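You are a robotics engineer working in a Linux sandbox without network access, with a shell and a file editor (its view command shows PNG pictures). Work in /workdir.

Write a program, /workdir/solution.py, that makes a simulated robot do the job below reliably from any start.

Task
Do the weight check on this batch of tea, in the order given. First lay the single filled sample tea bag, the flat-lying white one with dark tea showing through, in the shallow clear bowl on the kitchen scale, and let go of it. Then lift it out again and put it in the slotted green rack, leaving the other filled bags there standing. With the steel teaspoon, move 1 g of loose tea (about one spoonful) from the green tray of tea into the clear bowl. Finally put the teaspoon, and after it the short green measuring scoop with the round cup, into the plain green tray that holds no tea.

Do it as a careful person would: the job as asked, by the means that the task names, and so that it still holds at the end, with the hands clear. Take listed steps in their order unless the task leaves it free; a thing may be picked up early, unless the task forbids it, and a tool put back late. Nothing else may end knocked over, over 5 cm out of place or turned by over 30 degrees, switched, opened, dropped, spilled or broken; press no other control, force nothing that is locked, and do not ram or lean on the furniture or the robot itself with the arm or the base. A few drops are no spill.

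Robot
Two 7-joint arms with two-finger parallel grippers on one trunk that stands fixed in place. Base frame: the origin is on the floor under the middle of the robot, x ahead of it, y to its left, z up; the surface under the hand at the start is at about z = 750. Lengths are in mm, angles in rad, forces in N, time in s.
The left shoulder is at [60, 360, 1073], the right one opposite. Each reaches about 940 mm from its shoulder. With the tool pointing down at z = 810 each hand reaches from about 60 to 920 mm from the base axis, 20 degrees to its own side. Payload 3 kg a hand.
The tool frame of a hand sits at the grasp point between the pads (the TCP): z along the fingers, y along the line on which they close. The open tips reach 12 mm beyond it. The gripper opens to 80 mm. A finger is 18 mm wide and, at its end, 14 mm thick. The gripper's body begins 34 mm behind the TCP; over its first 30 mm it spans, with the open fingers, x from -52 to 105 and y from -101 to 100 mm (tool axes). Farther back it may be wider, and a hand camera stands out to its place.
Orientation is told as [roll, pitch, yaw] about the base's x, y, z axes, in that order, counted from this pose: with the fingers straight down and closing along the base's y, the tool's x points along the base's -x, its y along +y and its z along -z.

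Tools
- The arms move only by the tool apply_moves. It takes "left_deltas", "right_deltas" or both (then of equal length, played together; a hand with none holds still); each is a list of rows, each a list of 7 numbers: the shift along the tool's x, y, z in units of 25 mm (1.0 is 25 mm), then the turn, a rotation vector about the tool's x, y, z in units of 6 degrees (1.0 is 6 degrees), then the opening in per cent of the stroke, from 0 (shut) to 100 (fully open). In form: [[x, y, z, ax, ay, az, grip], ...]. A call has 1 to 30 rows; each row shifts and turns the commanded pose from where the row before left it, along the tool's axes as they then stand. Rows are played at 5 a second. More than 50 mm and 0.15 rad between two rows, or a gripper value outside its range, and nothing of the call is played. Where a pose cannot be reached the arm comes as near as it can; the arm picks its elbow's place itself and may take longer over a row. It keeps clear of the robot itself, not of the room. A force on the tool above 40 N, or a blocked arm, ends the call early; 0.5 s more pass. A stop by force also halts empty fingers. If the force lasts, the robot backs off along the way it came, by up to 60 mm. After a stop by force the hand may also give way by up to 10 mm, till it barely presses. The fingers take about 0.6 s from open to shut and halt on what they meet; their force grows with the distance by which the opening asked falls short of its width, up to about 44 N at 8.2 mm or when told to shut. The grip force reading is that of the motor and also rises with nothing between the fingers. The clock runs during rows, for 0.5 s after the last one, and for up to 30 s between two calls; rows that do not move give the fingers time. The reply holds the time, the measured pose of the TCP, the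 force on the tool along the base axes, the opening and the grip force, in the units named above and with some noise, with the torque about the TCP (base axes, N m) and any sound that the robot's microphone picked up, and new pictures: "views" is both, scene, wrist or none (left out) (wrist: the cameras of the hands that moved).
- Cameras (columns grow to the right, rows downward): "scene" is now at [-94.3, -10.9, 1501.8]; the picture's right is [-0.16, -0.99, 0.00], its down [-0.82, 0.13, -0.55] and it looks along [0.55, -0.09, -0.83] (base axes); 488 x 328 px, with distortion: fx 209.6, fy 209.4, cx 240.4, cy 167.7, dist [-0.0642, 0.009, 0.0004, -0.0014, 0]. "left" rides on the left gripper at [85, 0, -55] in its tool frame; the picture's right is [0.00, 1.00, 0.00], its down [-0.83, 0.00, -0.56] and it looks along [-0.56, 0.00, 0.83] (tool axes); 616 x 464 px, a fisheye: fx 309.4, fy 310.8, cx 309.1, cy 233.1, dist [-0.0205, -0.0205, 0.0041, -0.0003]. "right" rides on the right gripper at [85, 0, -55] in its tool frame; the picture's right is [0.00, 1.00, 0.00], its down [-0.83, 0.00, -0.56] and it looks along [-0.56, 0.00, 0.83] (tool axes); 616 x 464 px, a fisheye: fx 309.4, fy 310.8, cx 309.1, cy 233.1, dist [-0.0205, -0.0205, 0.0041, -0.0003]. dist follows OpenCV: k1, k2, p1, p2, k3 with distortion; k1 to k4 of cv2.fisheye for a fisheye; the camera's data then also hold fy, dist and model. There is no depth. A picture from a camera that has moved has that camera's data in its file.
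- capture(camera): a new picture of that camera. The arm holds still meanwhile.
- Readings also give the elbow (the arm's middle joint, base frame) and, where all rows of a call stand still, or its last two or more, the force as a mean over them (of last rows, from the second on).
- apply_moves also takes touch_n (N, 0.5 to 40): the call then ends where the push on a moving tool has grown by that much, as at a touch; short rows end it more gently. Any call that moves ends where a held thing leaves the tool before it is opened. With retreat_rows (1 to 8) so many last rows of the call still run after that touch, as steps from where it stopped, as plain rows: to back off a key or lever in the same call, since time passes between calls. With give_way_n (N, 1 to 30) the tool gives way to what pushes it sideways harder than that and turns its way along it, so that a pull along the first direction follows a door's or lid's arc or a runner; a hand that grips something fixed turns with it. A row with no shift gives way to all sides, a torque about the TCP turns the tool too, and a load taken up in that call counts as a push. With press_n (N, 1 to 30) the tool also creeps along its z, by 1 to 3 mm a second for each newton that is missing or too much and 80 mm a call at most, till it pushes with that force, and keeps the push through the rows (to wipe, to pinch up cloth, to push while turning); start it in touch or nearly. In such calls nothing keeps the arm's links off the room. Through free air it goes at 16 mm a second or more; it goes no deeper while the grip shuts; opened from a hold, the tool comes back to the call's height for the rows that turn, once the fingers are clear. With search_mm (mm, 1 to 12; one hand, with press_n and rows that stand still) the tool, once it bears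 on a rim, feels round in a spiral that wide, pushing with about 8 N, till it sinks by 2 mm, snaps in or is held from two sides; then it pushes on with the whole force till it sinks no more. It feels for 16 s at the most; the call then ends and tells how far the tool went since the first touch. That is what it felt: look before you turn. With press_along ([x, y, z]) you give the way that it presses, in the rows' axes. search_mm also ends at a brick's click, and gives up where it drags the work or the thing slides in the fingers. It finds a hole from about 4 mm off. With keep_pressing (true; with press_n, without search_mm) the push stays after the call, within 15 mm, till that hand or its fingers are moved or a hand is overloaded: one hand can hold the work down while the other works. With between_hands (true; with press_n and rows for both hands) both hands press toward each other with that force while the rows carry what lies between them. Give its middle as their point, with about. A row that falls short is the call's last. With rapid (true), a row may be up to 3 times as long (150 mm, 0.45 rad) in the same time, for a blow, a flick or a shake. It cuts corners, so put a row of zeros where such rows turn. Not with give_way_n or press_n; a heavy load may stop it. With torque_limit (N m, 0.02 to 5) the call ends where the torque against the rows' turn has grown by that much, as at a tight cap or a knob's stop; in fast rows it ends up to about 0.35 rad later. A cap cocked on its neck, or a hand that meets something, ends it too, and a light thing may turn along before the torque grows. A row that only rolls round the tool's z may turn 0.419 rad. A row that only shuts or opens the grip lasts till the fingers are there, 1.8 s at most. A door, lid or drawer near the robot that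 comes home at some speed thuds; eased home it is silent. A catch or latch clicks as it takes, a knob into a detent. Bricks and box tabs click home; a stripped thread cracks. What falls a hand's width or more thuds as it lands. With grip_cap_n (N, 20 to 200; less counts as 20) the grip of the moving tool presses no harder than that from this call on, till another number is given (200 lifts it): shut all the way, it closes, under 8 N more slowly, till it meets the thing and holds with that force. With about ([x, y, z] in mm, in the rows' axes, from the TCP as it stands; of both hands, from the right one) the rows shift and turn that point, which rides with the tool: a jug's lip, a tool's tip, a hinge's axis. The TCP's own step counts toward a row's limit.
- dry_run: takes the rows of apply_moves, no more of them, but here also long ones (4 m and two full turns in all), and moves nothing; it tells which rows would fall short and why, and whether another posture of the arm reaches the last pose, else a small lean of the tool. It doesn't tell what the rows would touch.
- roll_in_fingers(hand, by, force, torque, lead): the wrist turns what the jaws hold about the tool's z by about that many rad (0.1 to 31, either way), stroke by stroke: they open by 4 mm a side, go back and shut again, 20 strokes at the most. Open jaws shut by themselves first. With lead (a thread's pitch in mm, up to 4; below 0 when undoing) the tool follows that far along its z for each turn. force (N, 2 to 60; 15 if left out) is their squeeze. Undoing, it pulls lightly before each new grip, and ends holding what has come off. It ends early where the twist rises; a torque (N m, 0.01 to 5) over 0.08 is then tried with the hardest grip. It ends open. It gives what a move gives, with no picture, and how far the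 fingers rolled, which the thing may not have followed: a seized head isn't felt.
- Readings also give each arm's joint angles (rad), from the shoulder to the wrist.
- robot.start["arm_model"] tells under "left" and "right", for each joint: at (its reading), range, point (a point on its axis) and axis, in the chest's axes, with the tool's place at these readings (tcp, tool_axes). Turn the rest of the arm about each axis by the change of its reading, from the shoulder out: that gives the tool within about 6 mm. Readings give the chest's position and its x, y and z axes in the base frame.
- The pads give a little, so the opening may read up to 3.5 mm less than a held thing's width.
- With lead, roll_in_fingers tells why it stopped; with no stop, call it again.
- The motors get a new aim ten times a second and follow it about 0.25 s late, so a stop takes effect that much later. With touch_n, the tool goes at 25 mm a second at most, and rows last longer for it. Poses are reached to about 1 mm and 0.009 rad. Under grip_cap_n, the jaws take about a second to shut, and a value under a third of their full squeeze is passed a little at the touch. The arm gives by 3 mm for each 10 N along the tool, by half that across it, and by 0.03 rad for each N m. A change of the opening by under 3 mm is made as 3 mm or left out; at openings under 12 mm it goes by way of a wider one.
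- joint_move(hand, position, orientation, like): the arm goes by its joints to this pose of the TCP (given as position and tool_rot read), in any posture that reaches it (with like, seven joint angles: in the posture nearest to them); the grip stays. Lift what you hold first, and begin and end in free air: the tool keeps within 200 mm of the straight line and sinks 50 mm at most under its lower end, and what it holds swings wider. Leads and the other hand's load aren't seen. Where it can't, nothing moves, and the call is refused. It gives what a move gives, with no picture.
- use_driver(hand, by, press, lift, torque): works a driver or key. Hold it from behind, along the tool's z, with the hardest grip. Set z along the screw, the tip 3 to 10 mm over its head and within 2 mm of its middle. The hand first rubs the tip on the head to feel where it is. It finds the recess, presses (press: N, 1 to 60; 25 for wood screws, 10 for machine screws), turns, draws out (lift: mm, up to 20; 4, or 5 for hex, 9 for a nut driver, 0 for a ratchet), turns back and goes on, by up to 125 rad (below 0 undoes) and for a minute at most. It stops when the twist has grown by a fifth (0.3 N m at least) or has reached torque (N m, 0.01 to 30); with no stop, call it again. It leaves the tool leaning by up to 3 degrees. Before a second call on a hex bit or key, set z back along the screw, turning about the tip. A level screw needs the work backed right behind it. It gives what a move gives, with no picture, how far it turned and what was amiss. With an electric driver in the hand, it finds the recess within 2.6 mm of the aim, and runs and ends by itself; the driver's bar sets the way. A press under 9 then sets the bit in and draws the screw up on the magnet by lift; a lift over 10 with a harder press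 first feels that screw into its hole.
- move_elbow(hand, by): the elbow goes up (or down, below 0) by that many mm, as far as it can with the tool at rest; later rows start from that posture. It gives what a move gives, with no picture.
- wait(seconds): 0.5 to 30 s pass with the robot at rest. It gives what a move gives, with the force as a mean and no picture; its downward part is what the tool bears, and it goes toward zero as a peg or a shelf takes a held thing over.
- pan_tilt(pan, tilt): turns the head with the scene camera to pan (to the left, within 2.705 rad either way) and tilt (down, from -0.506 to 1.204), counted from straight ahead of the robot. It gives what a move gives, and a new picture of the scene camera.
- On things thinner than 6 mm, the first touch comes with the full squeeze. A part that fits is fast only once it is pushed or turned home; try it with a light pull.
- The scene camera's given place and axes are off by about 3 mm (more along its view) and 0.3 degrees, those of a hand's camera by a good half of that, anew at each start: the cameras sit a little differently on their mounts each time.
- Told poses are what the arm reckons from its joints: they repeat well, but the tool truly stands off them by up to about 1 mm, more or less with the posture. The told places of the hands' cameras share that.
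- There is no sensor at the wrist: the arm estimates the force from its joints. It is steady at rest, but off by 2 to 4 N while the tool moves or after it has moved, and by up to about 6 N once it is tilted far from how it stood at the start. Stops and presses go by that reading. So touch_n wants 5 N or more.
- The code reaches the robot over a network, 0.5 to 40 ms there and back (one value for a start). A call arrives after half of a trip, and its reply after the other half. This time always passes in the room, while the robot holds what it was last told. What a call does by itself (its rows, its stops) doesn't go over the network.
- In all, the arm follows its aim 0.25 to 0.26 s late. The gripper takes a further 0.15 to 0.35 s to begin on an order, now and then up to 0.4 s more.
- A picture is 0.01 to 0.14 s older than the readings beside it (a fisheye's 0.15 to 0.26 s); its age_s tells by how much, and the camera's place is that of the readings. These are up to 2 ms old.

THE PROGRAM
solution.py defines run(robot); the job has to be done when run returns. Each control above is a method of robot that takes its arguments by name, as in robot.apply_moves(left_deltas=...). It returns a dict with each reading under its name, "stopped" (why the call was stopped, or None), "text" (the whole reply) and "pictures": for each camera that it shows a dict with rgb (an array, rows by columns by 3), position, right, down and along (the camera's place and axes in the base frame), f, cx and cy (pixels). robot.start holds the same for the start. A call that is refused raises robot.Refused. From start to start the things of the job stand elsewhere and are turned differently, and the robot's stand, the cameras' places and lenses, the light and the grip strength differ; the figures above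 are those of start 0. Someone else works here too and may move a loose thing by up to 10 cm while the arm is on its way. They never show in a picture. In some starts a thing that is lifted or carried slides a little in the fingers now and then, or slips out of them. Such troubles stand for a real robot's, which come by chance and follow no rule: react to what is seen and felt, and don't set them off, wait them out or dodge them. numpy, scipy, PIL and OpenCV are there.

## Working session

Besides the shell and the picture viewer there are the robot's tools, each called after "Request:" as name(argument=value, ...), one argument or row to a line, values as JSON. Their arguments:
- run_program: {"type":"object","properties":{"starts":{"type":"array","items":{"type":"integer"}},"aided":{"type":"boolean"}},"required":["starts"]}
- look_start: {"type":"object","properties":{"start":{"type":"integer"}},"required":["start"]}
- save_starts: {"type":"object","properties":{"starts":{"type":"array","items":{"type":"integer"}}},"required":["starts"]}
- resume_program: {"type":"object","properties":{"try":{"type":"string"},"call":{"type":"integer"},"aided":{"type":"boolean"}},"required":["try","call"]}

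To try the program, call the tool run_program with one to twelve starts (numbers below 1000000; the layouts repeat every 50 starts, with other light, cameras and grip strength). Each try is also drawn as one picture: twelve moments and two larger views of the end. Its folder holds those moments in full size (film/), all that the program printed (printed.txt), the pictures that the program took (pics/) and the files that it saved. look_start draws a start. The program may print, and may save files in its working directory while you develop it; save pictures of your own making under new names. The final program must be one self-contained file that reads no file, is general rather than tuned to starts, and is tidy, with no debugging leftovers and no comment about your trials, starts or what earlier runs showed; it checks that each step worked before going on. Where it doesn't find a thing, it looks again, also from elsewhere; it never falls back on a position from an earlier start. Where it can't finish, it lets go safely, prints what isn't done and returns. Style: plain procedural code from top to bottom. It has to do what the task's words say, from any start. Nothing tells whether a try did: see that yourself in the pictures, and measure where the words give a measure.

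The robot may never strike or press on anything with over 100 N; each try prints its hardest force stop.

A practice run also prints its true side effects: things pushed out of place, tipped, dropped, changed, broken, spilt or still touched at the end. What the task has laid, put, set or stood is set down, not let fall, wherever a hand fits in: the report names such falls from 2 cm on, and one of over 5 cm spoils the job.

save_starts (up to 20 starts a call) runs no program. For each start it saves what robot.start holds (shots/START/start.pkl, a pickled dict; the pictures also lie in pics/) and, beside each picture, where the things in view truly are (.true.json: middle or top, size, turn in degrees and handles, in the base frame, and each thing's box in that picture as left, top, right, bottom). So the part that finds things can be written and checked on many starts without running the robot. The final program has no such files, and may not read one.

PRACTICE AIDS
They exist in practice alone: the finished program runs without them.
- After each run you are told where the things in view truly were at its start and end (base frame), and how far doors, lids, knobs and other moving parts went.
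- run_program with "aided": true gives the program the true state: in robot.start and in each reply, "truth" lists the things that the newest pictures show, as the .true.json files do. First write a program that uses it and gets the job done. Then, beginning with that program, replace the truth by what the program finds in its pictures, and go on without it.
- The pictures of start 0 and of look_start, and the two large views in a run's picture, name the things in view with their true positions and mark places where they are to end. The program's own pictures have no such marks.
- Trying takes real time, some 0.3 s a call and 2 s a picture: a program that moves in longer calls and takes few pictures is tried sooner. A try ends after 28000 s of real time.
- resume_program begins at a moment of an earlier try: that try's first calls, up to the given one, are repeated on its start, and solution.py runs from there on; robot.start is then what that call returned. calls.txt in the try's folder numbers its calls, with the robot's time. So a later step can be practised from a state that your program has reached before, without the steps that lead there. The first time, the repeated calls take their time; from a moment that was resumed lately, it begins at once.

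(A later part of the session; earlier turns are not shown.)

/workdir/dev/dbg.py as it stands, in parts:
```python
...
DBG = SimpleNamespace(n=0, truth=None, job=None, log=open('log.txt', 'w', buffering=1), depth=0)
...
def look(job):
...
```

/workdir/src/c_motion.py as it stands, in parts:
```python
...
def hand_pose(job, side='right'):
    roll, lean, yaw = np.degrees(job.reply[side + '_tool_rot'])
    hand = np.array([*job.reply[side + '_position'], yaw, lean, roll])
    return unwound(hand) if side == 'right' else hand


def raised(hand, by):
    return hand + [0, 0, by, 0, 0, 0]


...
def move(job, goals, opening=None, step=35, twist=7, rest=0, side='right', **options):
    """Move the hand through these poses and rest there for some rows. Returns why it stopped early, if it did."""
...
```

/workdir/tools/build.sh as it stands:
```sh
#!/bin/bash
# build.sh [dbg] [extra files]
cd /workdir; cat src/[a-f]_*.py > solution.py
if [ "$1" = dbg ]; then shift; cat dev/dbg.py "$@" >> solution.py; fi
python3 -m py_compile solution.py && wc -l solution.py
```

```bash
cd /workdir; grep -v 'pour\|weigh_by' runs/015_start12/log.txt | cut -c1-200 | sed 's/ elbow.*//' | head -110; cat runs/015_start12/printed.txt | cut -c1-200
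```

```text
  16.7   survey (tea tray plain tray rack basket bowl bag spoon scoop) -> None {'tea tray': [802.0, -129.0, 750.0, 2.0], 'plain tray': [791.0, 37.0, 750.0, 3.0], 'rack': [634.0, 265.0, 750.0, -0.0], '
  51.2   calibrate_camera -> None shift [-1.3 -1.2 -0.1] bowl err [-0.6 -0.1]
  51.2  persist take_stock -> True 
  56.8   spot pic bag [ 591.2   68.6  750.  -180.9] 130 -> ([588.9  67.1 750.  179.3] 0.35) p8 err [-1.1  0.1 -0.7] tilt 93
  56.8     choose_grip bag .. -> grip([30.  8. 17.] spin 210 lean -10 roll 0) 
  61.3     spot pic bag [588.9  67.1 750.  179.3] 120 -> ([588.3  67.5 750.  178. ] 0.30) p9 err [-1.7  0.5 -2. ] tilt 93
  61.3    approach bag .. -> grip([30.  8. 17.] spin 210 lean -10 roll 0) hand [558.3  59.5 822.9  29.6  -9.8  -0.2] open 42.1 f 0
  73.3   pick_up bag .. -> None hand [557.7  60.5 796.5  28.2 -10.    0.2] open 4.0 f 3
  73.3   choose_drop bowl [(0, 0)] .. (-10) (0) -> [ 701.5 -298.5  806.   -15.   -10.     0. ] 
  84.4   set_down [ 701.5 -298.5  806.   -15.   -10.     0. ] -> None hand [ 701.2 -299.1  850.8  -15.3  -10.    -0.1] open 32.0 f 0
  86.7   spot pic bag [ 728.2 -314.7  785.   134.7] 130 -> ([ 728.6 -316.4  785.   135.2] 0.73) p11 err [  -3.4   -0.4 -134.8] tilt None
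  86.7  persist lay_bag_in_bowl -> True 
  92.2   spot pic rack [634.3 265.4 750.   -0.3] 130 -> ([633.3 263.5 750.    0.2] 0.16) p12 err [-4.7 -1.5  0.2] tilt 0
  99.0   spot pic bag [ 728.6 -316.4  785.   135.2] 130 -> ([ 728.9 -317.2  785.   134.2] 0.74) p13 err [  -3.1   -1.2 -135.8] tilt None
  99.0   choose_grip bag .. -> grip([10.  0. 17.] spin -90 lean 0 roll 0) 
  99.0     choose_grip bag .. -> grip([10.  0. 17.] spin -90 lean 0 roll 0) 
 102.3     spot pic bag [ 728.9 -317.2  785.   134.2] 120 -> ([ 725.  -321.8  785.   132.3] 0.65) p14 err [  -7.    -5.8 -137.7] tilt None
 102.3     choose_grip bag .. -> grip([10.  0. 17.] spin 90 lean -10 roll 0) 
 109.3     spot pic bag [ 725.  -321.8  785.   132.3] 120 -> ([ 734.6 -312.2  785.   134. ] 0.57) p15 err [   2.6    3.8 -136. ] tilt None
 109.3     choose_grip bag .. -> grip([10.  0. 17.] spin -90 lean 0 roll 0) 
 116.3     spot pic bag [ 734.6 -312.2  785.   134. ] 120 -> ([ 723.6 -323.1  785.   132.9] 0.66) p16 err [  -8.4   -7.1 -137.1] tilt None
 116.3     choose_grip bag .. -> grip([10.  0. 17.] spin 90 lean -10 roll 0) 
 123.3     spot pic bag [ 723.6 -323.1  785.   132.9] 120 -> ([ 734.3 -312.6  785.   133.5] 0.60) p17 err [   2.3    3.4 -136.5] tilt None
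 123.3     choose_grip bag .. -> grip([10.  0. 17.] spin -90 lean 0 roll 0) 
 130.4     spot pic bag [ 734.3 -312.6  785.   133.5] 120 -> ([ 725.1 -321.4  785.   132.9] 0.65) p18 err [  -6.9   -5.4 -137.1] tilt None
 130.4    approach bag .. !! Mishap('the bag does not stay in place')
 130.4   pick_up bag .. !! Mishap('the bag does not stay in place')
 133.0   recover -> None hand [ 727.3 -305.2  897.    43.2    0.4    0.1] open 41.8 f 0
 139.4   spot pic rack [633.3 263.5 750.    0.2] 130 -> ([632.4 262.9 750.    0.1] 0.14) p19 err [-5.6 -2.1  0.1] tilt 0
 144.6   spot pic bag [ 725.1 -321.4  785.   132.9] 130 -> ([ 727.9 -318.2  785.   133.5] 0.73) p20 err [  -4.1   -2.2 -136.5] tilt None
 144.6   choose_grip bag .. -> grip([10.  0. 17.] spin -90 lean 0 roll 0) 
 144.6     choose_grip bag .. -> grip([10.  0. 17.] spin -90 lean 0 roll 0) 
 147.9     spot pic bag [ 727.9 -318.2  785.   133.5] 120 -> ([ 724.6 -321.9  785.   132.3] 0.66) p21 err [  -7.4   -5.9 -137.7] tilt None
 147.9    approach bag .. -> grip([10.  0. 17.] spin -90 lean 0 roll 0) hand [ 721.6 -310.8  856.6   43.2    0.3   -0.2] open 41.8 f 0
 161.0   pick_up bag .. -> None hand [ 717.2 -314.7  832.2   42.8   -0.1    0. ] open 1.8 f 22
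 161.0   choose_drop rack [(0, -45), (0, -57), (0, -20)] (0) (-10 -14 -18) (0 5 10) -> [629.4 214.4 799.3   0.1 -10.    5. ] 
 172.4   set_down [629.4 214.4 799.3   0.1 -10.    5. ] -> None hand [629.5 213.4 843.5   0.   -9.8   4.6] open 32.0 f 0
 174.8   spot pic bag [632.7 205.1 776.   90. ] 130 -> ([641.9 203.5 776.   91.4] 0.20) p23 err [  -2.1    0.5 -178.6] tilt None
 174.8  persist put_bag_in_rack -> True 
 178.7   spot pic tea tray [ 802.4 -129.4  750.     1.6] 130 -> ([ 802.5 -130.1  750.     1.3] 0.32) p24 err [ 0.5 -0.1 -0.7] tilt 0
 182.4   spot pic plain tray [791.2  37.2 750.    3.3] 130 -> ([790.1  36.8 750.    3. ] 0.20) p25 err [-0.9  0.8  0. ] tilt 0
 185.5   spot pic spoon [ 583.5 -111.8  750.   -75.8] 130 -> ([ 582.  -112.9  750.   -75.9] 0.28) p26 err [ 0.  -0.9  0.1] tilt 0
 185.5   choose_grip spoon .. -> None 
 185.5      choose_grip spoon .. -> grip([11.  0. 17.] spin 180 lean 0 roll -10) 
 192.0      spot pic spoon [ 582.  -112.9  750.   -75.9] 120 -> ([ 581.7 -112.6  750.   -75.6] 0.08) p27 err [-0.3 -0.6  0.4] tilt 0
 192.0     approach spoon .. -> grip([11.  0. 17.] spin 180 lean 0 roll -10) hand [ 584.2 -122.5  822.5  104.     0.   -10.1] open 19.8 f 0
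 196.7     move [array([ 584.4, -123.3,  763. ,  104.4,    0. ,  -10. ])] -> stopped in row 6 (right hand): the force on the tool changed by as muc hand [ 584.7 -123.   766.2  104.5    0.1   -9.9] F [
 200.9     move [array([ 584.8, -122.8,  797.5,  104.5,    0.1,   -9.9])] -> stopped in row 3 (right hand): the held thing left the tool; the comma hand [ 584.  -122.4  797.1  104.5    0.    -9.9] F [
 200.9    pick_up spoon .. !! Mishap('stopped in row 3 (right hand): the held thing left the tool; the commanded pose is now the measured one')
 200.9   shift_spoon pic !! Mishap('stopped in row 3 (right hand): the held thing left the tool; the commanded pose is now the measured one')
 204.5   recover -> None hand [ 583.6 -122.5  837.7  104.5    0.1   -9.9] open 20.2 f 0
 209.0   spot pic tea tray [ 802.5 -130.1  750.     1.3] 130 -> ([ 802.4 -130.   750.     1.2] 0.32) p28 err [ 0.4 -0.  -0.8] tilt 0
 212.0   spot pic plain tray [790.1  36.8 750.    3. ] 130 -> ([790.4  36.6 750.    2.9] 0.20) p29 err [-0.6  0.6 -0.1] tilt 0
 215.1   spot pic spoon [ 581.3 -111.9  750.   -75.5] 130 -> ([ 578.9 -107.8  750.   -73.2] 0.28) p30 err [-0.1 -0.8  0.8] tilt 0
 215.1   choose_grip spoon .. -> None 
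 215.1      choose_grip spoon .. -> grip([11.  0. 17.] spin 180 lean 0 roll -10) 
 221.2      spot pic spoon [ 578.9 -107.8  750.   -73.2] 120 -> ([ 578.7 -107.4  750.   -73.9] 0.09) p31 err [-0.3 -0.4  0.1] tilt 0
 221.2     approach spoon .. -> grip([11.  0. 17.] spin 180 lean 0 roll -10) hand [ 581.1 -119.5  821.8  106.8    0.2  -10.2] open 20.2 f 0
 226.2     move [array([ 581.7, -118. ,  763. ,  106.1,    0. ,  -10. ])] -> stopped in row 7 (right hand): the force on the tool changed by as muc hand [ 581.6 -117.9  766.2  106.4    0.1   -9.5] F [
 230.5    pick_up spoon .. -> None hand [ 581.3 -118.1  797.2  106.     0.2   -9.9] open 4.7 f 22
 237.3    set_down [ 571.5 -115.3  767.   136.     0.   -10. ] -> None hand [ 571.6 -115.6  810.9  136.1    0.3   -9.7] open 17.6 f 0
 237.3   shift_spoon pic -> None 
 242.6   spot pic spoon [ 564.2 -107.8  750.   -44.3] 130 -> ([ 564.8 -107.   750.   -45. ] 0.22) p32 err [ 0.8 -1.  -0. ] tilt 5
 242.6     choose_grip spoon .. -> grip([-15.   0.  16.] spin 180 lean 20 roll 0) 
 249.8     spot pic spoon [ 564.8 -107.   750.   -45. ] 120 -> ([ 564.  -107.5  750.   -44.5] -0.03) p33 err [-0.  -1.5  0.5] tilt 5
 249.8    approach spoon .. -> grip([-15.   0.  16.] spin 180 lean 20 roll 0) hand [554.  -96.6 821.2 134.9  19.7  -0.1] open 26.3 f 0
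 254.9    move [array([553.3, -97. , 762. , 135.5,  20. ,   0. ])] -> stopped in row 7 (right hand): the force on the tool changed by as muc hand [553.3 -96.7 764.7 135.6  20.    0.3] F [-0.6, -0.4, 3
 259.0   pick_up spoon .. -> None hand [553.3 -97.4 795.6 135.5  20.    0.4] open 6.5 f 22
 260.2    move [array([553.3, -97.4, 811.8, 135.5,  20. ,   0.4]), array([ 527.5, -135.9,  843.5,  181.2,   20. ,    0. ]), array([ 527.5, -135.9,  843.5,  181.2,   20. ,    0. ])] -> stopped in row 4
 260.2   measure_spoon !! Mishap('stopped in row 4 (right hand): the held thing left the tool; the commanded pose is now the measured one')
 263.8   recover -> None hand [ 543.2 -112.2  862.8  152.6   20.2   -0.1] open 25.9 f 0
 269.5   spot pic tea tray [ 802.4 -130.   750.     1.2] 130 -> ([ 802.6 -130.2  750.     1.3] 0.32) p34 err [ 0.6 -0.2 -0.7] tilt 0
 272.5   spot pic plain tray [790.4  36.6 750.    2.9] 130 -> ([790.4  36.9 750.    3. ] 0.20) p35 err [-0.6  0.9  0. ] tilt 0
 275.6   spot pic spoon [ 556.8 -118.6  750.   -27.4] 130 -> ([ 556.  -104.   750.   -44.5] 0.22) p36 err [-0.  -2.  -0.5] tilt 18
 275.6   choose_grip spoon .. -> grip([-15.   0.  16.] spin 180 lean 20 roll 0) 
 275.6     choose_grip spoon .. -> grip([-15.   0.  16.] spin 180 lean 20 roll 0) 
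 281.2     spot pic spoon [ 556.  -104.   750.   -44.5] 120 -> ([ 556.  -103.8  750.   -44.2] 0.04) p37 err [-0.  -1.8 -0.2] tilt 18
 281.2    approach spoon .. -> grip([-15.   0.  16.] spin 180 lean 20 roll 0) hand [545.1 -93.9 821.2 135.4  19.9   0. ] open 25.9 f 0
 286.1    move [array([545.2, -93.3, 762. , 135.8,  20. ,   0. ])] -> stopped in row 6 (right hand): the force on the tool changed by as muc hand [545.4 -93.6 764.6 135.8  19.9   0. ] F [-0.3, 0.8, 2.
 290.3   pick_up spoon .. -> None hand [545.5 -93.7 795.2 135.9  20.3   0.3] open 5.8 f 22
 293.4   measure_spoon -> [-0.8  1.5 17.1] p38 truetilt 17 mytilt 1.5 open 5.8
 300.6   set_down [544.7 -94.5 766.5 135.9  21.8   0.3] -> None hand [544.5 -95.1 809.8 136.1  21.9   0.6] open 18.0 f 0
 305.9   spot pic spoon [ 556.1 -103.9  750.   -44. ] 130 -> ([ 555.1 -105.3  750.   -43. ] 0.23) p39 err [ 0.1 -1.3 -1. ] tilt 18
 305.9   choose_grip spoon .. -> grip([-15.   0.  17.] spin 180 lean 20 roll -6) 
 305.9     choose_grip spoon .. -> grip([-15.   0.  17.] spin 180 lean 20 roll -6) 
 311.6     spot pic spoon [ 555.1 -105.3  750.   -43. ] 120 -> ([ 555.3 -105.5  750.   -42.4] 0.08) p40 err [ 0.3 -1.5 -0.4] tilt 18
 311.6    approach spoon .. -> grip([-15.   0.  17.] spin 180 lean 20 roll -6) hand [543.7 -95.  821.8 136.9  19.8  -5.8] open 25.9 f 0
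 316.2    move [array([544.3, -95.4, 763. , 137.6,  20. ,  -6. ])] -> stopped in row 6 (right hand): the force on the tool changed by as muc hand [543.9 -95.8 767.1 137.7  20.1  -6. ] F [0.1, 0.2, 3.2
 320.6   pick_up spoon .. -> None hand [543.5 -95.7 797.9 137.7  20.   -6.1] open 5.8 f 22
 323.7   measure_spoon -> [-0.5  3.5 10.6] p41 truetilt 9 mytilt 3.5 open 5.8
 336.0   dig 0 81 -> None 
 421.9   measure_spoon -> [-1.1 17.7 -8.7] p50 truetilt 12 mytilt 14.4 open 5.8
 426.8    move [array([544.3, -93.6, 769.1, 137.7,  35.1,  -6.1])] -> stopped in row 6 (right hand): the force on the tool changed by as muc hand [544.8 -94.2 769.5 137.4  35.1  -6.3] F [-1.0, 0.5, 2.
 429.7   set_down [544.3 -93.6 769.1 137.7  35.1  -6.1] -> None hand [544.5 -94.6 814.7 137.7  34.7  -5.9] open 18.0 f 0
 434.9   spot pic spoon [ 555.8 -106.1  750.   -42.6] 130 -> ([ 559.2 -103.8  750.   -38.5] 0.28) p51 err [ 1.2 -0.8  0.5] tilt 0
 434.9   choose_grip spoon .. -> grip([-15.   0.  17.] spin 180 lean 20 roll -6) 
 434.9     choose_grip spoon .. -> grip([-15.   0.  17.] spin 180 lean 20 roll -6) 
 440.9     spot pic spoon [ 559.2 -103.8  750.   -38.5] 120 -> ([ 558.5 -103.3  750.   -39.1] 0.08) p52 err [ 0.5 -0.3 -0.1] tilt 0
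 440.9    approach spoon .. -> grip([-15.   0.  17.] spin 180 lean 20 roll -6) hand [547.4 -94.4 822.2 141.3  20.   -6.2] open 25.6 f 0
 445.4    move [array([546.8, -93.9, 763. , 140.9,  20. ,  -6. ])] -> stopped in row 6 (right hand): the force on the tool changed by as muc hand [546.8 -94.  767.1 140.9  20.2  -5.9] F [0.2, 0.4, 1.7
 449.6   pick_up spoon .. -> None hand [547.  -94.3 798.2 140.9  20.2  -5.9] open 5.8 f 22
 452.4   measure_spoon -> [ 0.2  3.  -7. ] p53 truetilt 5 mytilt 2.9 open 5.8
 452.4  persist dose_tea -> True 
 452.4   choose_drop plain tray .. (180) .. (0) -> [779.8  10.9 784.  183.   11.    0. ] 
 463.1   set_down [779.8  10.9 784.  183.   11.    0. ] -> None hand [780.   10.  829.5 182.8  10.9   0.1] open 17.6 f 0
 467.9   recover -> None hand [777.5   8.8 897.1 115.1   4.8  -0.2] open 79.9 f 0
 469.8   recover -> None hand [775.2   7.7 898.5 105.    4.   -0.2] open 79.9 f 0
 474.3   spot pic spoon [791.5   8.8 753.    2.8] 130 -> ([790.9  11.1 753.    2.6] 0.26) p55 err [ 0.9 -0.9  1.6] tilt 13
 474.3  persist stow_spoon -> True 
 476.9   spot pic plain tray [790.4  36.9 750.    3. ] 130 -> ([790.4  35.9 750.    3.2] 0.18) p56 err [-0.6 -0.1  0.2] tilt 0
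put_bag_in_rack: the bag does not stay in place
dose_tea: stopped in row 3 (right hand): the held thing left the tool; the commanded pose is now the measured one
dose_tea: stopped in row 4 (right hand): the held thing left the tool; the commanded pose is now the measured one
tea in the bowl: about 0.81 g
stow_spoon: the hand did not get there
stow_spoon: the hand did not get there
stow_scoop: stopped in row 7 (right hand): the held thing left the tool; the commanded pose is now the measured one
stow_scoop: there is no room to take the scoop
stow_scoop: there is no room to take the scoop
stow_scoop: there is no room to take the scoop
stow_scoop: there is no room to take the scoop
stow_scoop: there is no room to take the scoop
not done: put the scoop in the plain tray
```

```bash
cd /workdir; ls runs/015_start12 | grep -v pkl; awk '{ if ($0 ~ /t=?.?2(5|6)[0-9]\./) print }' runs/015_start12/calls.txt | cut -c1-200 | head -20; head -3 runs/015_start12/calls.txt | cut -c1-200
```

```text
calls.txt
film
film.png
log.txt
pics
printed.txt
solution.py
1 2.8 s apply_moves
2 3.9 s apply_moves
3 4.6 s apply_moves
```

```bash
cd /workdir; awk '$2>250 && $2<268' runs/015_start12/calls.txt | cut -c1-200; echo; awk '$2>236 && $2<252' runs/015_start5/calls.txt; awk '$1>474' runs/015_start12/log.txt | cut -c1-330 | head -20; grep -l "left the tool" runs/*/log.txt; grep -h "left the tool" runs/*/printed.txt | cut -c1-100
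```

```text
158 250.9 s apply_moves
159 252.7 s apply_moves
160 254.9 s apply_moves
161 255.6 s apply_moves
162 256.8 s apply_moves
163 257.9 s apply_moves
164 259.0 s apply_moves
165 260.2 s apply_moves
166 261.1 s apply_moves
167 262.7 s apply_moves
168 263.8 s apply_moves

172 236.7 s apply_moves
173 237.4 s apply_moves
174 237.4 s capture
175 238.5 s apply_moves
176 240.3 s apply_moves
177 242.3 s apply_moves
178 243.0 s apply_moves
179 244.2 s apply_moves
180 245.3 s apply_moves
181 246.4 s apply_moves
182 247.5 s apply_moves
183 248.4 s apply_moves
184 250.0 s apply_moves
185 251.1 s apply_moves
 474.3   spot pic spoon [791.5   8.8 753.    2.8] 130 -> ([790.9  11.1 753.    2.6] 0.26) p55 err [ 0.9 -0.9  1.6] tilt 13
 474.3  persist stow_spoon -> True 
 476.9   spot pic plain tray [790.4  36.9 750.    3. ] 130 -> ([790.4  35.9 750.    3.2] 0.18) p56 err [-0.6 -0.1  0.2] tilt 0
 482.1   spot pic scoop [ 544.3 -489.4  750.   101.1] 130 -> ([ 543.  -492.2  750.   101.2] 0.25) p57 err [-0.2 -1.7  0.2] tilt 0
 482.1     choose_grip scoop .. -> grip([ 0.  0. 27.] spin 225 lean -20 roll 10) 
 486.5     spot pic scoop [ 543.  -492.2  750.   101.2] 120 -> ([ 539.7 -490.7  750.   102. ] 0.17) p58 err [-3.5 -0.2  1. ] tilt 0
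 486.5    approach scoop .. -> grip([ 0.  0. 27.] spin 225 lean -20 roll 10) hand [ 543.2 -492.1  832.6  -34.1  -19.8   10. ] open 68.0 f 0 elbow [ 240. -389. 1344.]
 494.5   pick_up scoop .. -> None hand [ 539.5 -490.4  806.8  -32.9  -20.1    9.7] open 47.9 f 22 elbow [ 263. -397. 1326.]
 494.5   choose_drop plain tray [(-86, 0), (-76, 0), (-66, 0)] .. [-20 -25 -15 -30 -10] (0) -> [724.4  38.7 783.6  48.2 -10.    0. ] 
 496.9   move [array([ 539.5, -490.4,  872.6,  -32.9,  -20.1,    9.7]), array([724.4,  38.7, 872.6,  48.2, -10. ,   0. ]), array([724.4,  38.7, 853.6,  48.2, -10. ,   0. ])] -> stopped in row 7 (right hand): the held thing left the tool; the comma hand [ 584.5 -358.7  873.3  -12.8  -17.6    7.7] F [-0.4, -0.9, 0.2] open 0.0
 499.6   recover -> None hand [ 584.5 -359.   873.3  -12.9  -17.6    7.7] open 68.0 f 0 elbow [ 211. -338. 1362.]
 503.4   spot pic plain tray [790.4  35.9 750.    3.2] 130 -> ([790.4  35.8 750.    3.3] 0.18) p59 err [-0.6 -0.2  0.3] tilt 0
 507.8   spot pic scoop [ 583.2 -359.7  750.   122.1] 130 -> ([ 592.5 -334.5  750.    73.2] 0.25) p60 err [ 0.2 -1.4  1.2] tilt 0
 507.8     choose_grip scoop .. -> None 
 507.8    approach scoop .. !! Mishap('there is no room to take the scoop')
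 507.8   pick_up scoop .. !! Mishap('there is no room to take the scoop')
 510.6   recover -> None hand [ 627.9 -360.2  904.6    0.1   14.7   -0.1] open 79.9 f 0 elbow [ 260. -319. 1328.]
 514.5   spot pic plain tray [790.4  35.8 750.    3.3] 130 -> ([790.3  35.7 750.    3.4] 0.19) p61 err [-0.7 -0.3  0.4] tilt 0
 518.8   spot pic scoop [ 592.5 -334.5  750.    73.2] 130 -> ([ 592.5 -334.3  750.    72.7] 0.25) p62 err [ 0.1 -1.2  0.7] tilt 0
 518.8     choose_grip scoop .. -> None 
runs/012_start0/log.txt
runs/013_start9/log.txt
runs/014_start7/log.txt
runs/015_start12/log.txt
runs/015_start5/log.txt
dose_tea: stopped in row 3 (right hand): the held thing left the tool; the commanded pose is now the
dose_tea: stopped in row 3 (right hand): the held thing left the tool; the commanded pose is now the
dose_tea: stopped in row 3 (right hand): the held thing left the tool; the commanded pose is now the
dose_tea: stopped in row 3 (right hand): the held thing left the tool; the commanded pose is now the
dose_tea: stopped in row 4 (right hand): the held thing left the tool; the commanded pose is now the
stow_scoop: stopped in row 7 (right hand): the held thing left the tool; the commanded pose is now t
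dose_tea: stopped in row 3 (right hand): the held thing left the tool; the commanded pose is now the
dose_tea: stopped in row 3 (right hand): the held thing left the tool; the commanded pose is now the
dose_tea: stopped in row 4 (right hand): the held thing left the tool; the commanded pose is now the
```

View /workdir/runs/015_start12/film.png

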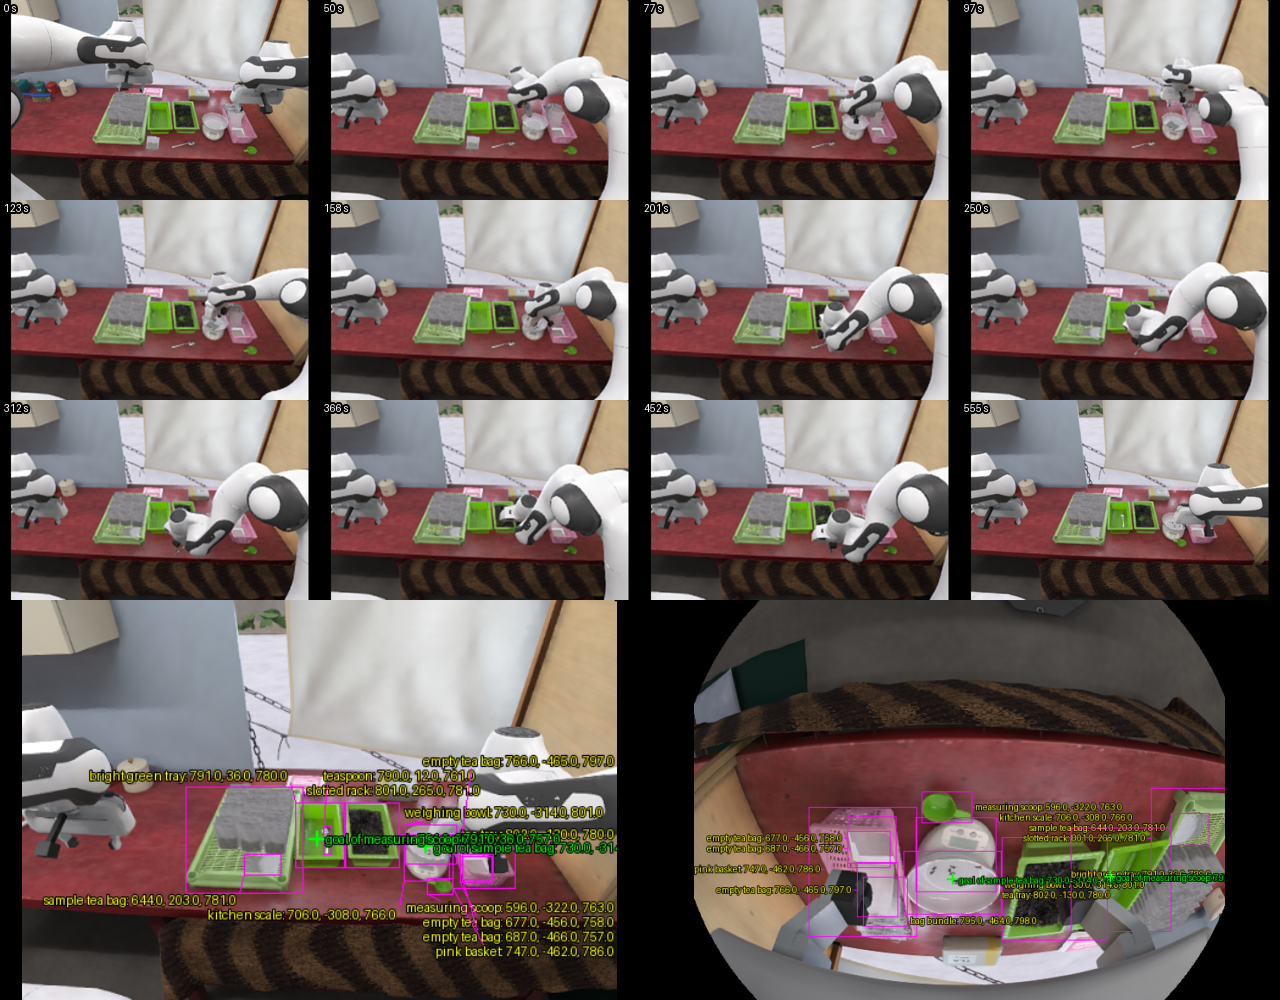

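```bash
cd /workdir; cat > dev/t1.py <<'E'

def run(robot):
    job = SimpleNamespace(robot=robot, reply=robot.start, opening={'left': 80, 'right': 0}, camera_shift=np.zeros(3), things={}, held=None)
    DBG.job = job
    for i in range(4):
        look(job); t=[t for t in DBG.truth if t['name']=='teaspoon']
        print(job.reply['t'], hand_pose(job), job.reply['right_opening'], job.reply['right_finger_force'], t and (t[0]['centre'],t[0].get('yaw'),t[0].get('tilt')))
        move(job, [], rest=5)
    for i in range(6):
        s=move(job, [raised(hand_pose(job),10)], step=5)
        look(job); t=[t for t in DBG.truth if t['name']=='teaspoon']
        print(job.reply['t'], hand_pose(job), job.reply['right_opening'], s, t and (t[0]['centre'],t[0].get('yaw'),t[0].get('tilt')))
E
tools/build.sh dbg dev/t1.py
```

```text
1071 solution.py
```

Request:
resume_program(
  try="015_start12",
  call=164,
  aided=true,
)

```text
start 12: the program ran to its end; ended at 281 s after 30 calls; force stops 0; side effects: teaspoon was let fall 2 cm into its place; picture: runs/016_start12/film.png
truly, at the start (base frame, mm): sample tea bag middle [590.0, 67.0, 757.0], turned -90.0 degrees; weighing bowl middle [729.0, -314.0, 801.0], turned -90.0 degrees; slotted rack middle [801.0, 265.0, 781.0], turned -90.0 degrees; teaspoon middle [582.0, -112.0, 757.0], turned -76.0 degrees; tea tray middle [802.0, -130.0, 780.0], turned -88.0 degrees; bright green tray middle [791.0, 36.0, 780.0], turned -87.0 degrees; measuring scoop middle [541.0, -479.0, 763.0], turned 101.0 degrees; tare button middle [639.0, -301.0, 772.0], slid to -0.0 (shut 0.0, open 2.0); power button middle [645.0, -281.0, 772.0], slid to -0.0 (shut 0.0, open 2.0); filled tea bag middle [703.0, 173.0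, 825.0], turned -89.0 degrees; filled tea bag middle [723.0, 174.0, 825.0], turned -90.0 degrees; filled tea bag middle [710.0, 250.0, 825.0], turned -89.0 degrees; filled tea bag middle [740.0, 173.0, 824.0], turned -89.0 degrees; filled tea bag middle [727.0, 249.0, 826.0], turned -91.0 degrees; filled tea bag middle [757.0, 172.0, 826.0], turned -90.0 degrees; empty tea bag middle [676.0, -452.0, 756.0]
truly, at the end (base frame, mm): sample tea bag middle [644.0, 203.0, 781.0]; weighing bowl middle [730.0, -314.0, 801.0], turned -90.0 degrees; slotted rack middle [801.0, 265.0, 781.0], turned -90.0 degrees; teaspoon middle [559.0, -102.0, 757.0], turned -45.0 degrees; tea tray middle [802.0, -130.0, 780.0], turned -88.0 degrees; bright green tray middle [791.0, 36.0, 780.0], turned -87.0 degrees; measuring scoop middle [541.0, -479.0, 763.0], turned 101.0 degrees; power button middle [645.0, -281.0, 772.0], slid to -0.0 (shut 0.0, open 2.0); tare button middle [639.0, -301.0, 772.0], slid to -0.0 (shut 0.0, open 2.0); kitchen scale middle [706.0, -308.0, 766.0], turned -105.0 degrees; filled tea bag middle [703.0, 173.0, 825.0], turned -89.0 degrees; filled tea bag middle [723.0, 174.0, 825.0], turned -90.0 degrees; green spoon middle [800.0, 75.0, 762.0], turned 0.0 degrees; filled tea bag middle [740.0, 173.0, 824.0], turned -89.0 degrees; filled tea bag middle [757.0, 172.0, 826.0], turned -90.0 degrees; filled tea bag middle [778.0, 173.0, 825.0], turned -91.0 degrees
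truly, parts that move: tare button slides from 0 (shut) to 2 (open) mm: -0 at the start, -0 to -0 on the way, -0 at the end; power button slides from 0 (shut) to 2 (open) mm: -0 at the start, -0 to -0 on the way, -0 at the end
259.8 [553.  -97.2 795.5 135.6  20.    0.4] 6.5 22.0 ([563.0, -107.0, 787.0], -44.0, 4)
262.2 [553.  -97.1 795.5 135.6  20.    0.4] 6.5 21.4 ([563.0, -107.0, 787.0], -44.0, 4)
264.5 [553.  -97.2 795.5 135.6  20.    0.4] 6.5 22.1 ([563.0, -107.0, 787.0], -44.0, 4)
266.9 [553.  -97.1 795.5 135.6  20.    0.4] 6.5 21.7 ([563.0, -107.0, 787.0], -44.0, 4)
270.7 [552.9 -97.5 805.1 135.6  20.1   0.4] 0.0 stopped in row 3 (right hand): the held thing left the tool; the commanded pose is now the measured one ([559.0, -102.0, 757.0], -45.0, 5)
272.6 [553.2 -97.  814.7 135.6  20.1   0.4] 0.0 None ([559.0, -102.0, 757.0], -45.0, 5)
274.6 [553.1 -96.7 824.4 135.6  20.1   0.4] 0.0 None ([559.0, -102.0, 757.0], -45.0, 5)
276.6 [553.  -97.1 834.7 135.6  20.1   0.4] 0.0 None ([559.0, -102.0, 757.0], -45.0, 5)
278.5 [552.8 -97.  844.5 135.6  20.1   0.4] 0.0 None ([559.0, -102.0, 757.0], -45.0, 5)
280.5 [552.8 -96.9 854.5 135.6  20.1   0.4] 0.0 None ([559.0, -102.0, 757.0], -45.0, 5)
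```

```bash
cd /workdir; awk '$2>486 && $2<500' runs/015_start12/calls.txt | cut -c1-200; cat > dev/t1.py <<'E'

def run(robot):
    job = SimpleNamespace(robot=robot, reply=robot.start, opening={'left': 80, 'right': 0}, camera_shift=np.zeros(3), things={}, held=None)
    DBG.job = job
    def rep(s=None):
        look(job); t=[t for t in DBG.truth if t['name']=='measuring scoop']
        print(job.reply['t'], hand_pose(job), job.reply['right_opening'], s and s[:60], t and (t[0]['centre'],t[0].get('yaw'),t[0].get('tilt')))
    for i in range(2):
        rep()
        move(job, [], rest=5)
    for i in range(4):
        rep(move(job, [raised(hand_pose(job),16)], step=5))
    for i in range(8):
        rep(move(job, [hand_pose(job)+[8,24,0,3,0,0]], step=10))
E
tools/build.sh dbg dev/t1.py
```

```text
318 486.5 s apply_moves
319 486.5 s capture
320 487.5 s apply_moves
321 489.2 s apply_moves
322 490.6 s apply_moves
323 492.2 s apply_moves
324 493.4 s apply_moves
325 494.5 s apply_moves
326 494.8 s dry_run
327 496.9 s apply_moves
328 497.8 s apply_moves
329 499.6 s apply_moves
1073 solution.py
```

Request:
resume_program(
  try="015_start12",
  call=325,
  aided=true,
)

```text
start 12: the program ran to its end; ended at 523 s after 42 calls; force stops 0; side effects: none; picture: runs/017_start12/film.png
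truly, at the start (base frame, mm): sample tea bag middle [590.0, 67.0, 757.0], turned -90.0 degrees; weighing bowl middle [729.0, -314.0, 801.0], turned -90.0 degrees; slotted rack middle [801.0, 265.0, 781.0], turned -90.0 degrees; teaspoon middle [582.0, -112.0, 757.0], turned -76.0 degrees; tea tray middle [802.0, -130.0, 780.0], turned -88.0 degrees; bright green tray middle [791.0, 36.0, 780.0], turned -87.0 degrees; measuring scoop middle [541.0, -479.0, 763.0], turned 101.0 degrees; tare button middle [639.0, -301.0, 772.0], slid to -0.0 (shut 0.0, open 2.0); power button middle [645.0, -281.0, 772.0], slid to -0.0 (shut 0.0, open 2.0); filled tea bag middle [703.0, 173.0, 825.0], turned -89.0 degrees; filled tea bag middle [723.0, 174.0, 825.0], turned -90.0 degrees; filled tea bag middle [710.0, 250.0, 825.0], turned -89.0 degrees; filled tea bag middle [740.0, 173.0, 824.0], turned -89.0 degrees; filled tea bag middle [727.0, 249.0, 826.0], turned -91.0 degrees; filled tea bag middle [757.0, 172.0, 826.0], turned -90.0 degrees; empty tea bag middle [676.0, -452.0, 756.0]
truly, at the end (base frame, mm): sample tea bag middle [644.0, 203.0, 781.0]; weighing bowl middle [730.0, -314.0, 801.0], turned -90.0 degrees; slotted rack middle [801.0, 265.0, 781.0], turned -90.0 degrees; teaspoon middle [556.0, -101.0, 757.0], turned -38.0 degrees; tea tray middle [802.0, -130.0, 780.0], turned -88.0 degrees; bright green tray middle [791.0, 36.0, 780.0], turned -87.0 degrees; measuring scoop middle [541.0, -479.0, 763.0], turned 101.0 degrees; green spoon middle [800.0, 75.0, 762.0], turned 0.0 degrees; filled tea bag middle [795.0, 173.0, 825.0], turned -90.0 degrees; filled tea bag middle [817.0, 174.0, 824.0], turned -91.0 degrees; filled tea bag middle [834.0,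 171.0, 827.0], turned -91.0 degrees; filled tea bag middle [778.0, 173.0, 825.0], turned -91.0 degrees; filled tea bag middle [851.0, 173.0, 828.0], turned -90.0 degrees; filled tea bag middle [757.0, 172.0, 826.0], turned -90.0 degrees; filled tea bag middle [869.0, 173.0, 825.0], turned -90.0 degrees; filled tea bag middle [740.0, 173.0, 824.0], turned -89.0 degrees
truly, parts that move: tare button slides from 0 (shut) to 2 (open) mm: -0 at the start, -0 to -0 on the way, -0 at the end; power button slides from 0 (shut) to 2 (open) mm: -0 at the start, -0 to -0 on the way, -0 at the end
496.8 [787.9 -86.5 948.   59.5 -29.   16.2] 0.0 None ([541.0, -479.0, 763.0], 101.0, 0)
499.2 [787.9 -86.5 948.   59.5 -29.   16.2] 0.0 None ([541.0, -479.0, 763.0], 101.0, 0)
502.9 [787.9 -86.5 963.9  59.5 -29.   16.2] 0.0 None ([541.0, -479.0, 763.0], 101.0, 0)
505.1 [787.7 -86.2 980.1  59.5 -29.   16.2] 0.0 None ([541.0, -479.0, 763.0], 101.0, 0)
507.2 [787.8 -86.8 996.3  59.5 -29.   16.2] 0.0 None ([541.0, -479.0, 763.0], 101.0, 0)
509.4 [ 788.   -86.8 1012.6   59.5  -29.    16.2] 0.0 None ([541.0, -479.0, 763.0], 101.0, 0)
511.3 [ 795.6  -63.  1012.1   62.4  -29.    16.2] 0.0 None ([541.0, -479.0, 763.0], 101.0, 0)
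513.4 [ 803.2  -39.  1012.5   65.1  -29.4   16.4] 0.0 None ([541.0, -479.0, 763.0], 101.0, 0)
515.4 [ 808.9  -19.9 1012.3   67.9  -29.    16. ] 0.0 None ([541.0, -479.0, 763.0], 101.0, 0)
517.0 [ 808.9  -19.  1012.4   67.9  -29.    16. ] 0.0 None ([541.0, -479.0, 763.0], 101.0, 0)
518.5 [ 808.7  -18.8 1011.9   67.9  -29.    16. ] 0.0 None ([541.0, -479.0, 763.0], 101.0, 0)
520.1 [ 807.5  -18.1 1011.6   68.4  -29.    15.9] 0.0 None ([541.0, -479.0, 763.0], 101.0, 0)
521.6 [ 807.5  -17.  1010.7   68.4  -29.    15.9] 0.0 None ([541.0, -479.0, 763.0], 101.0, 0)
523.4 [ 807.3  -16.1 1010.7   68.4  -29.    15.9] 0.0 None ([541.0, -479.0, 763.0], 101.0, 0)
```

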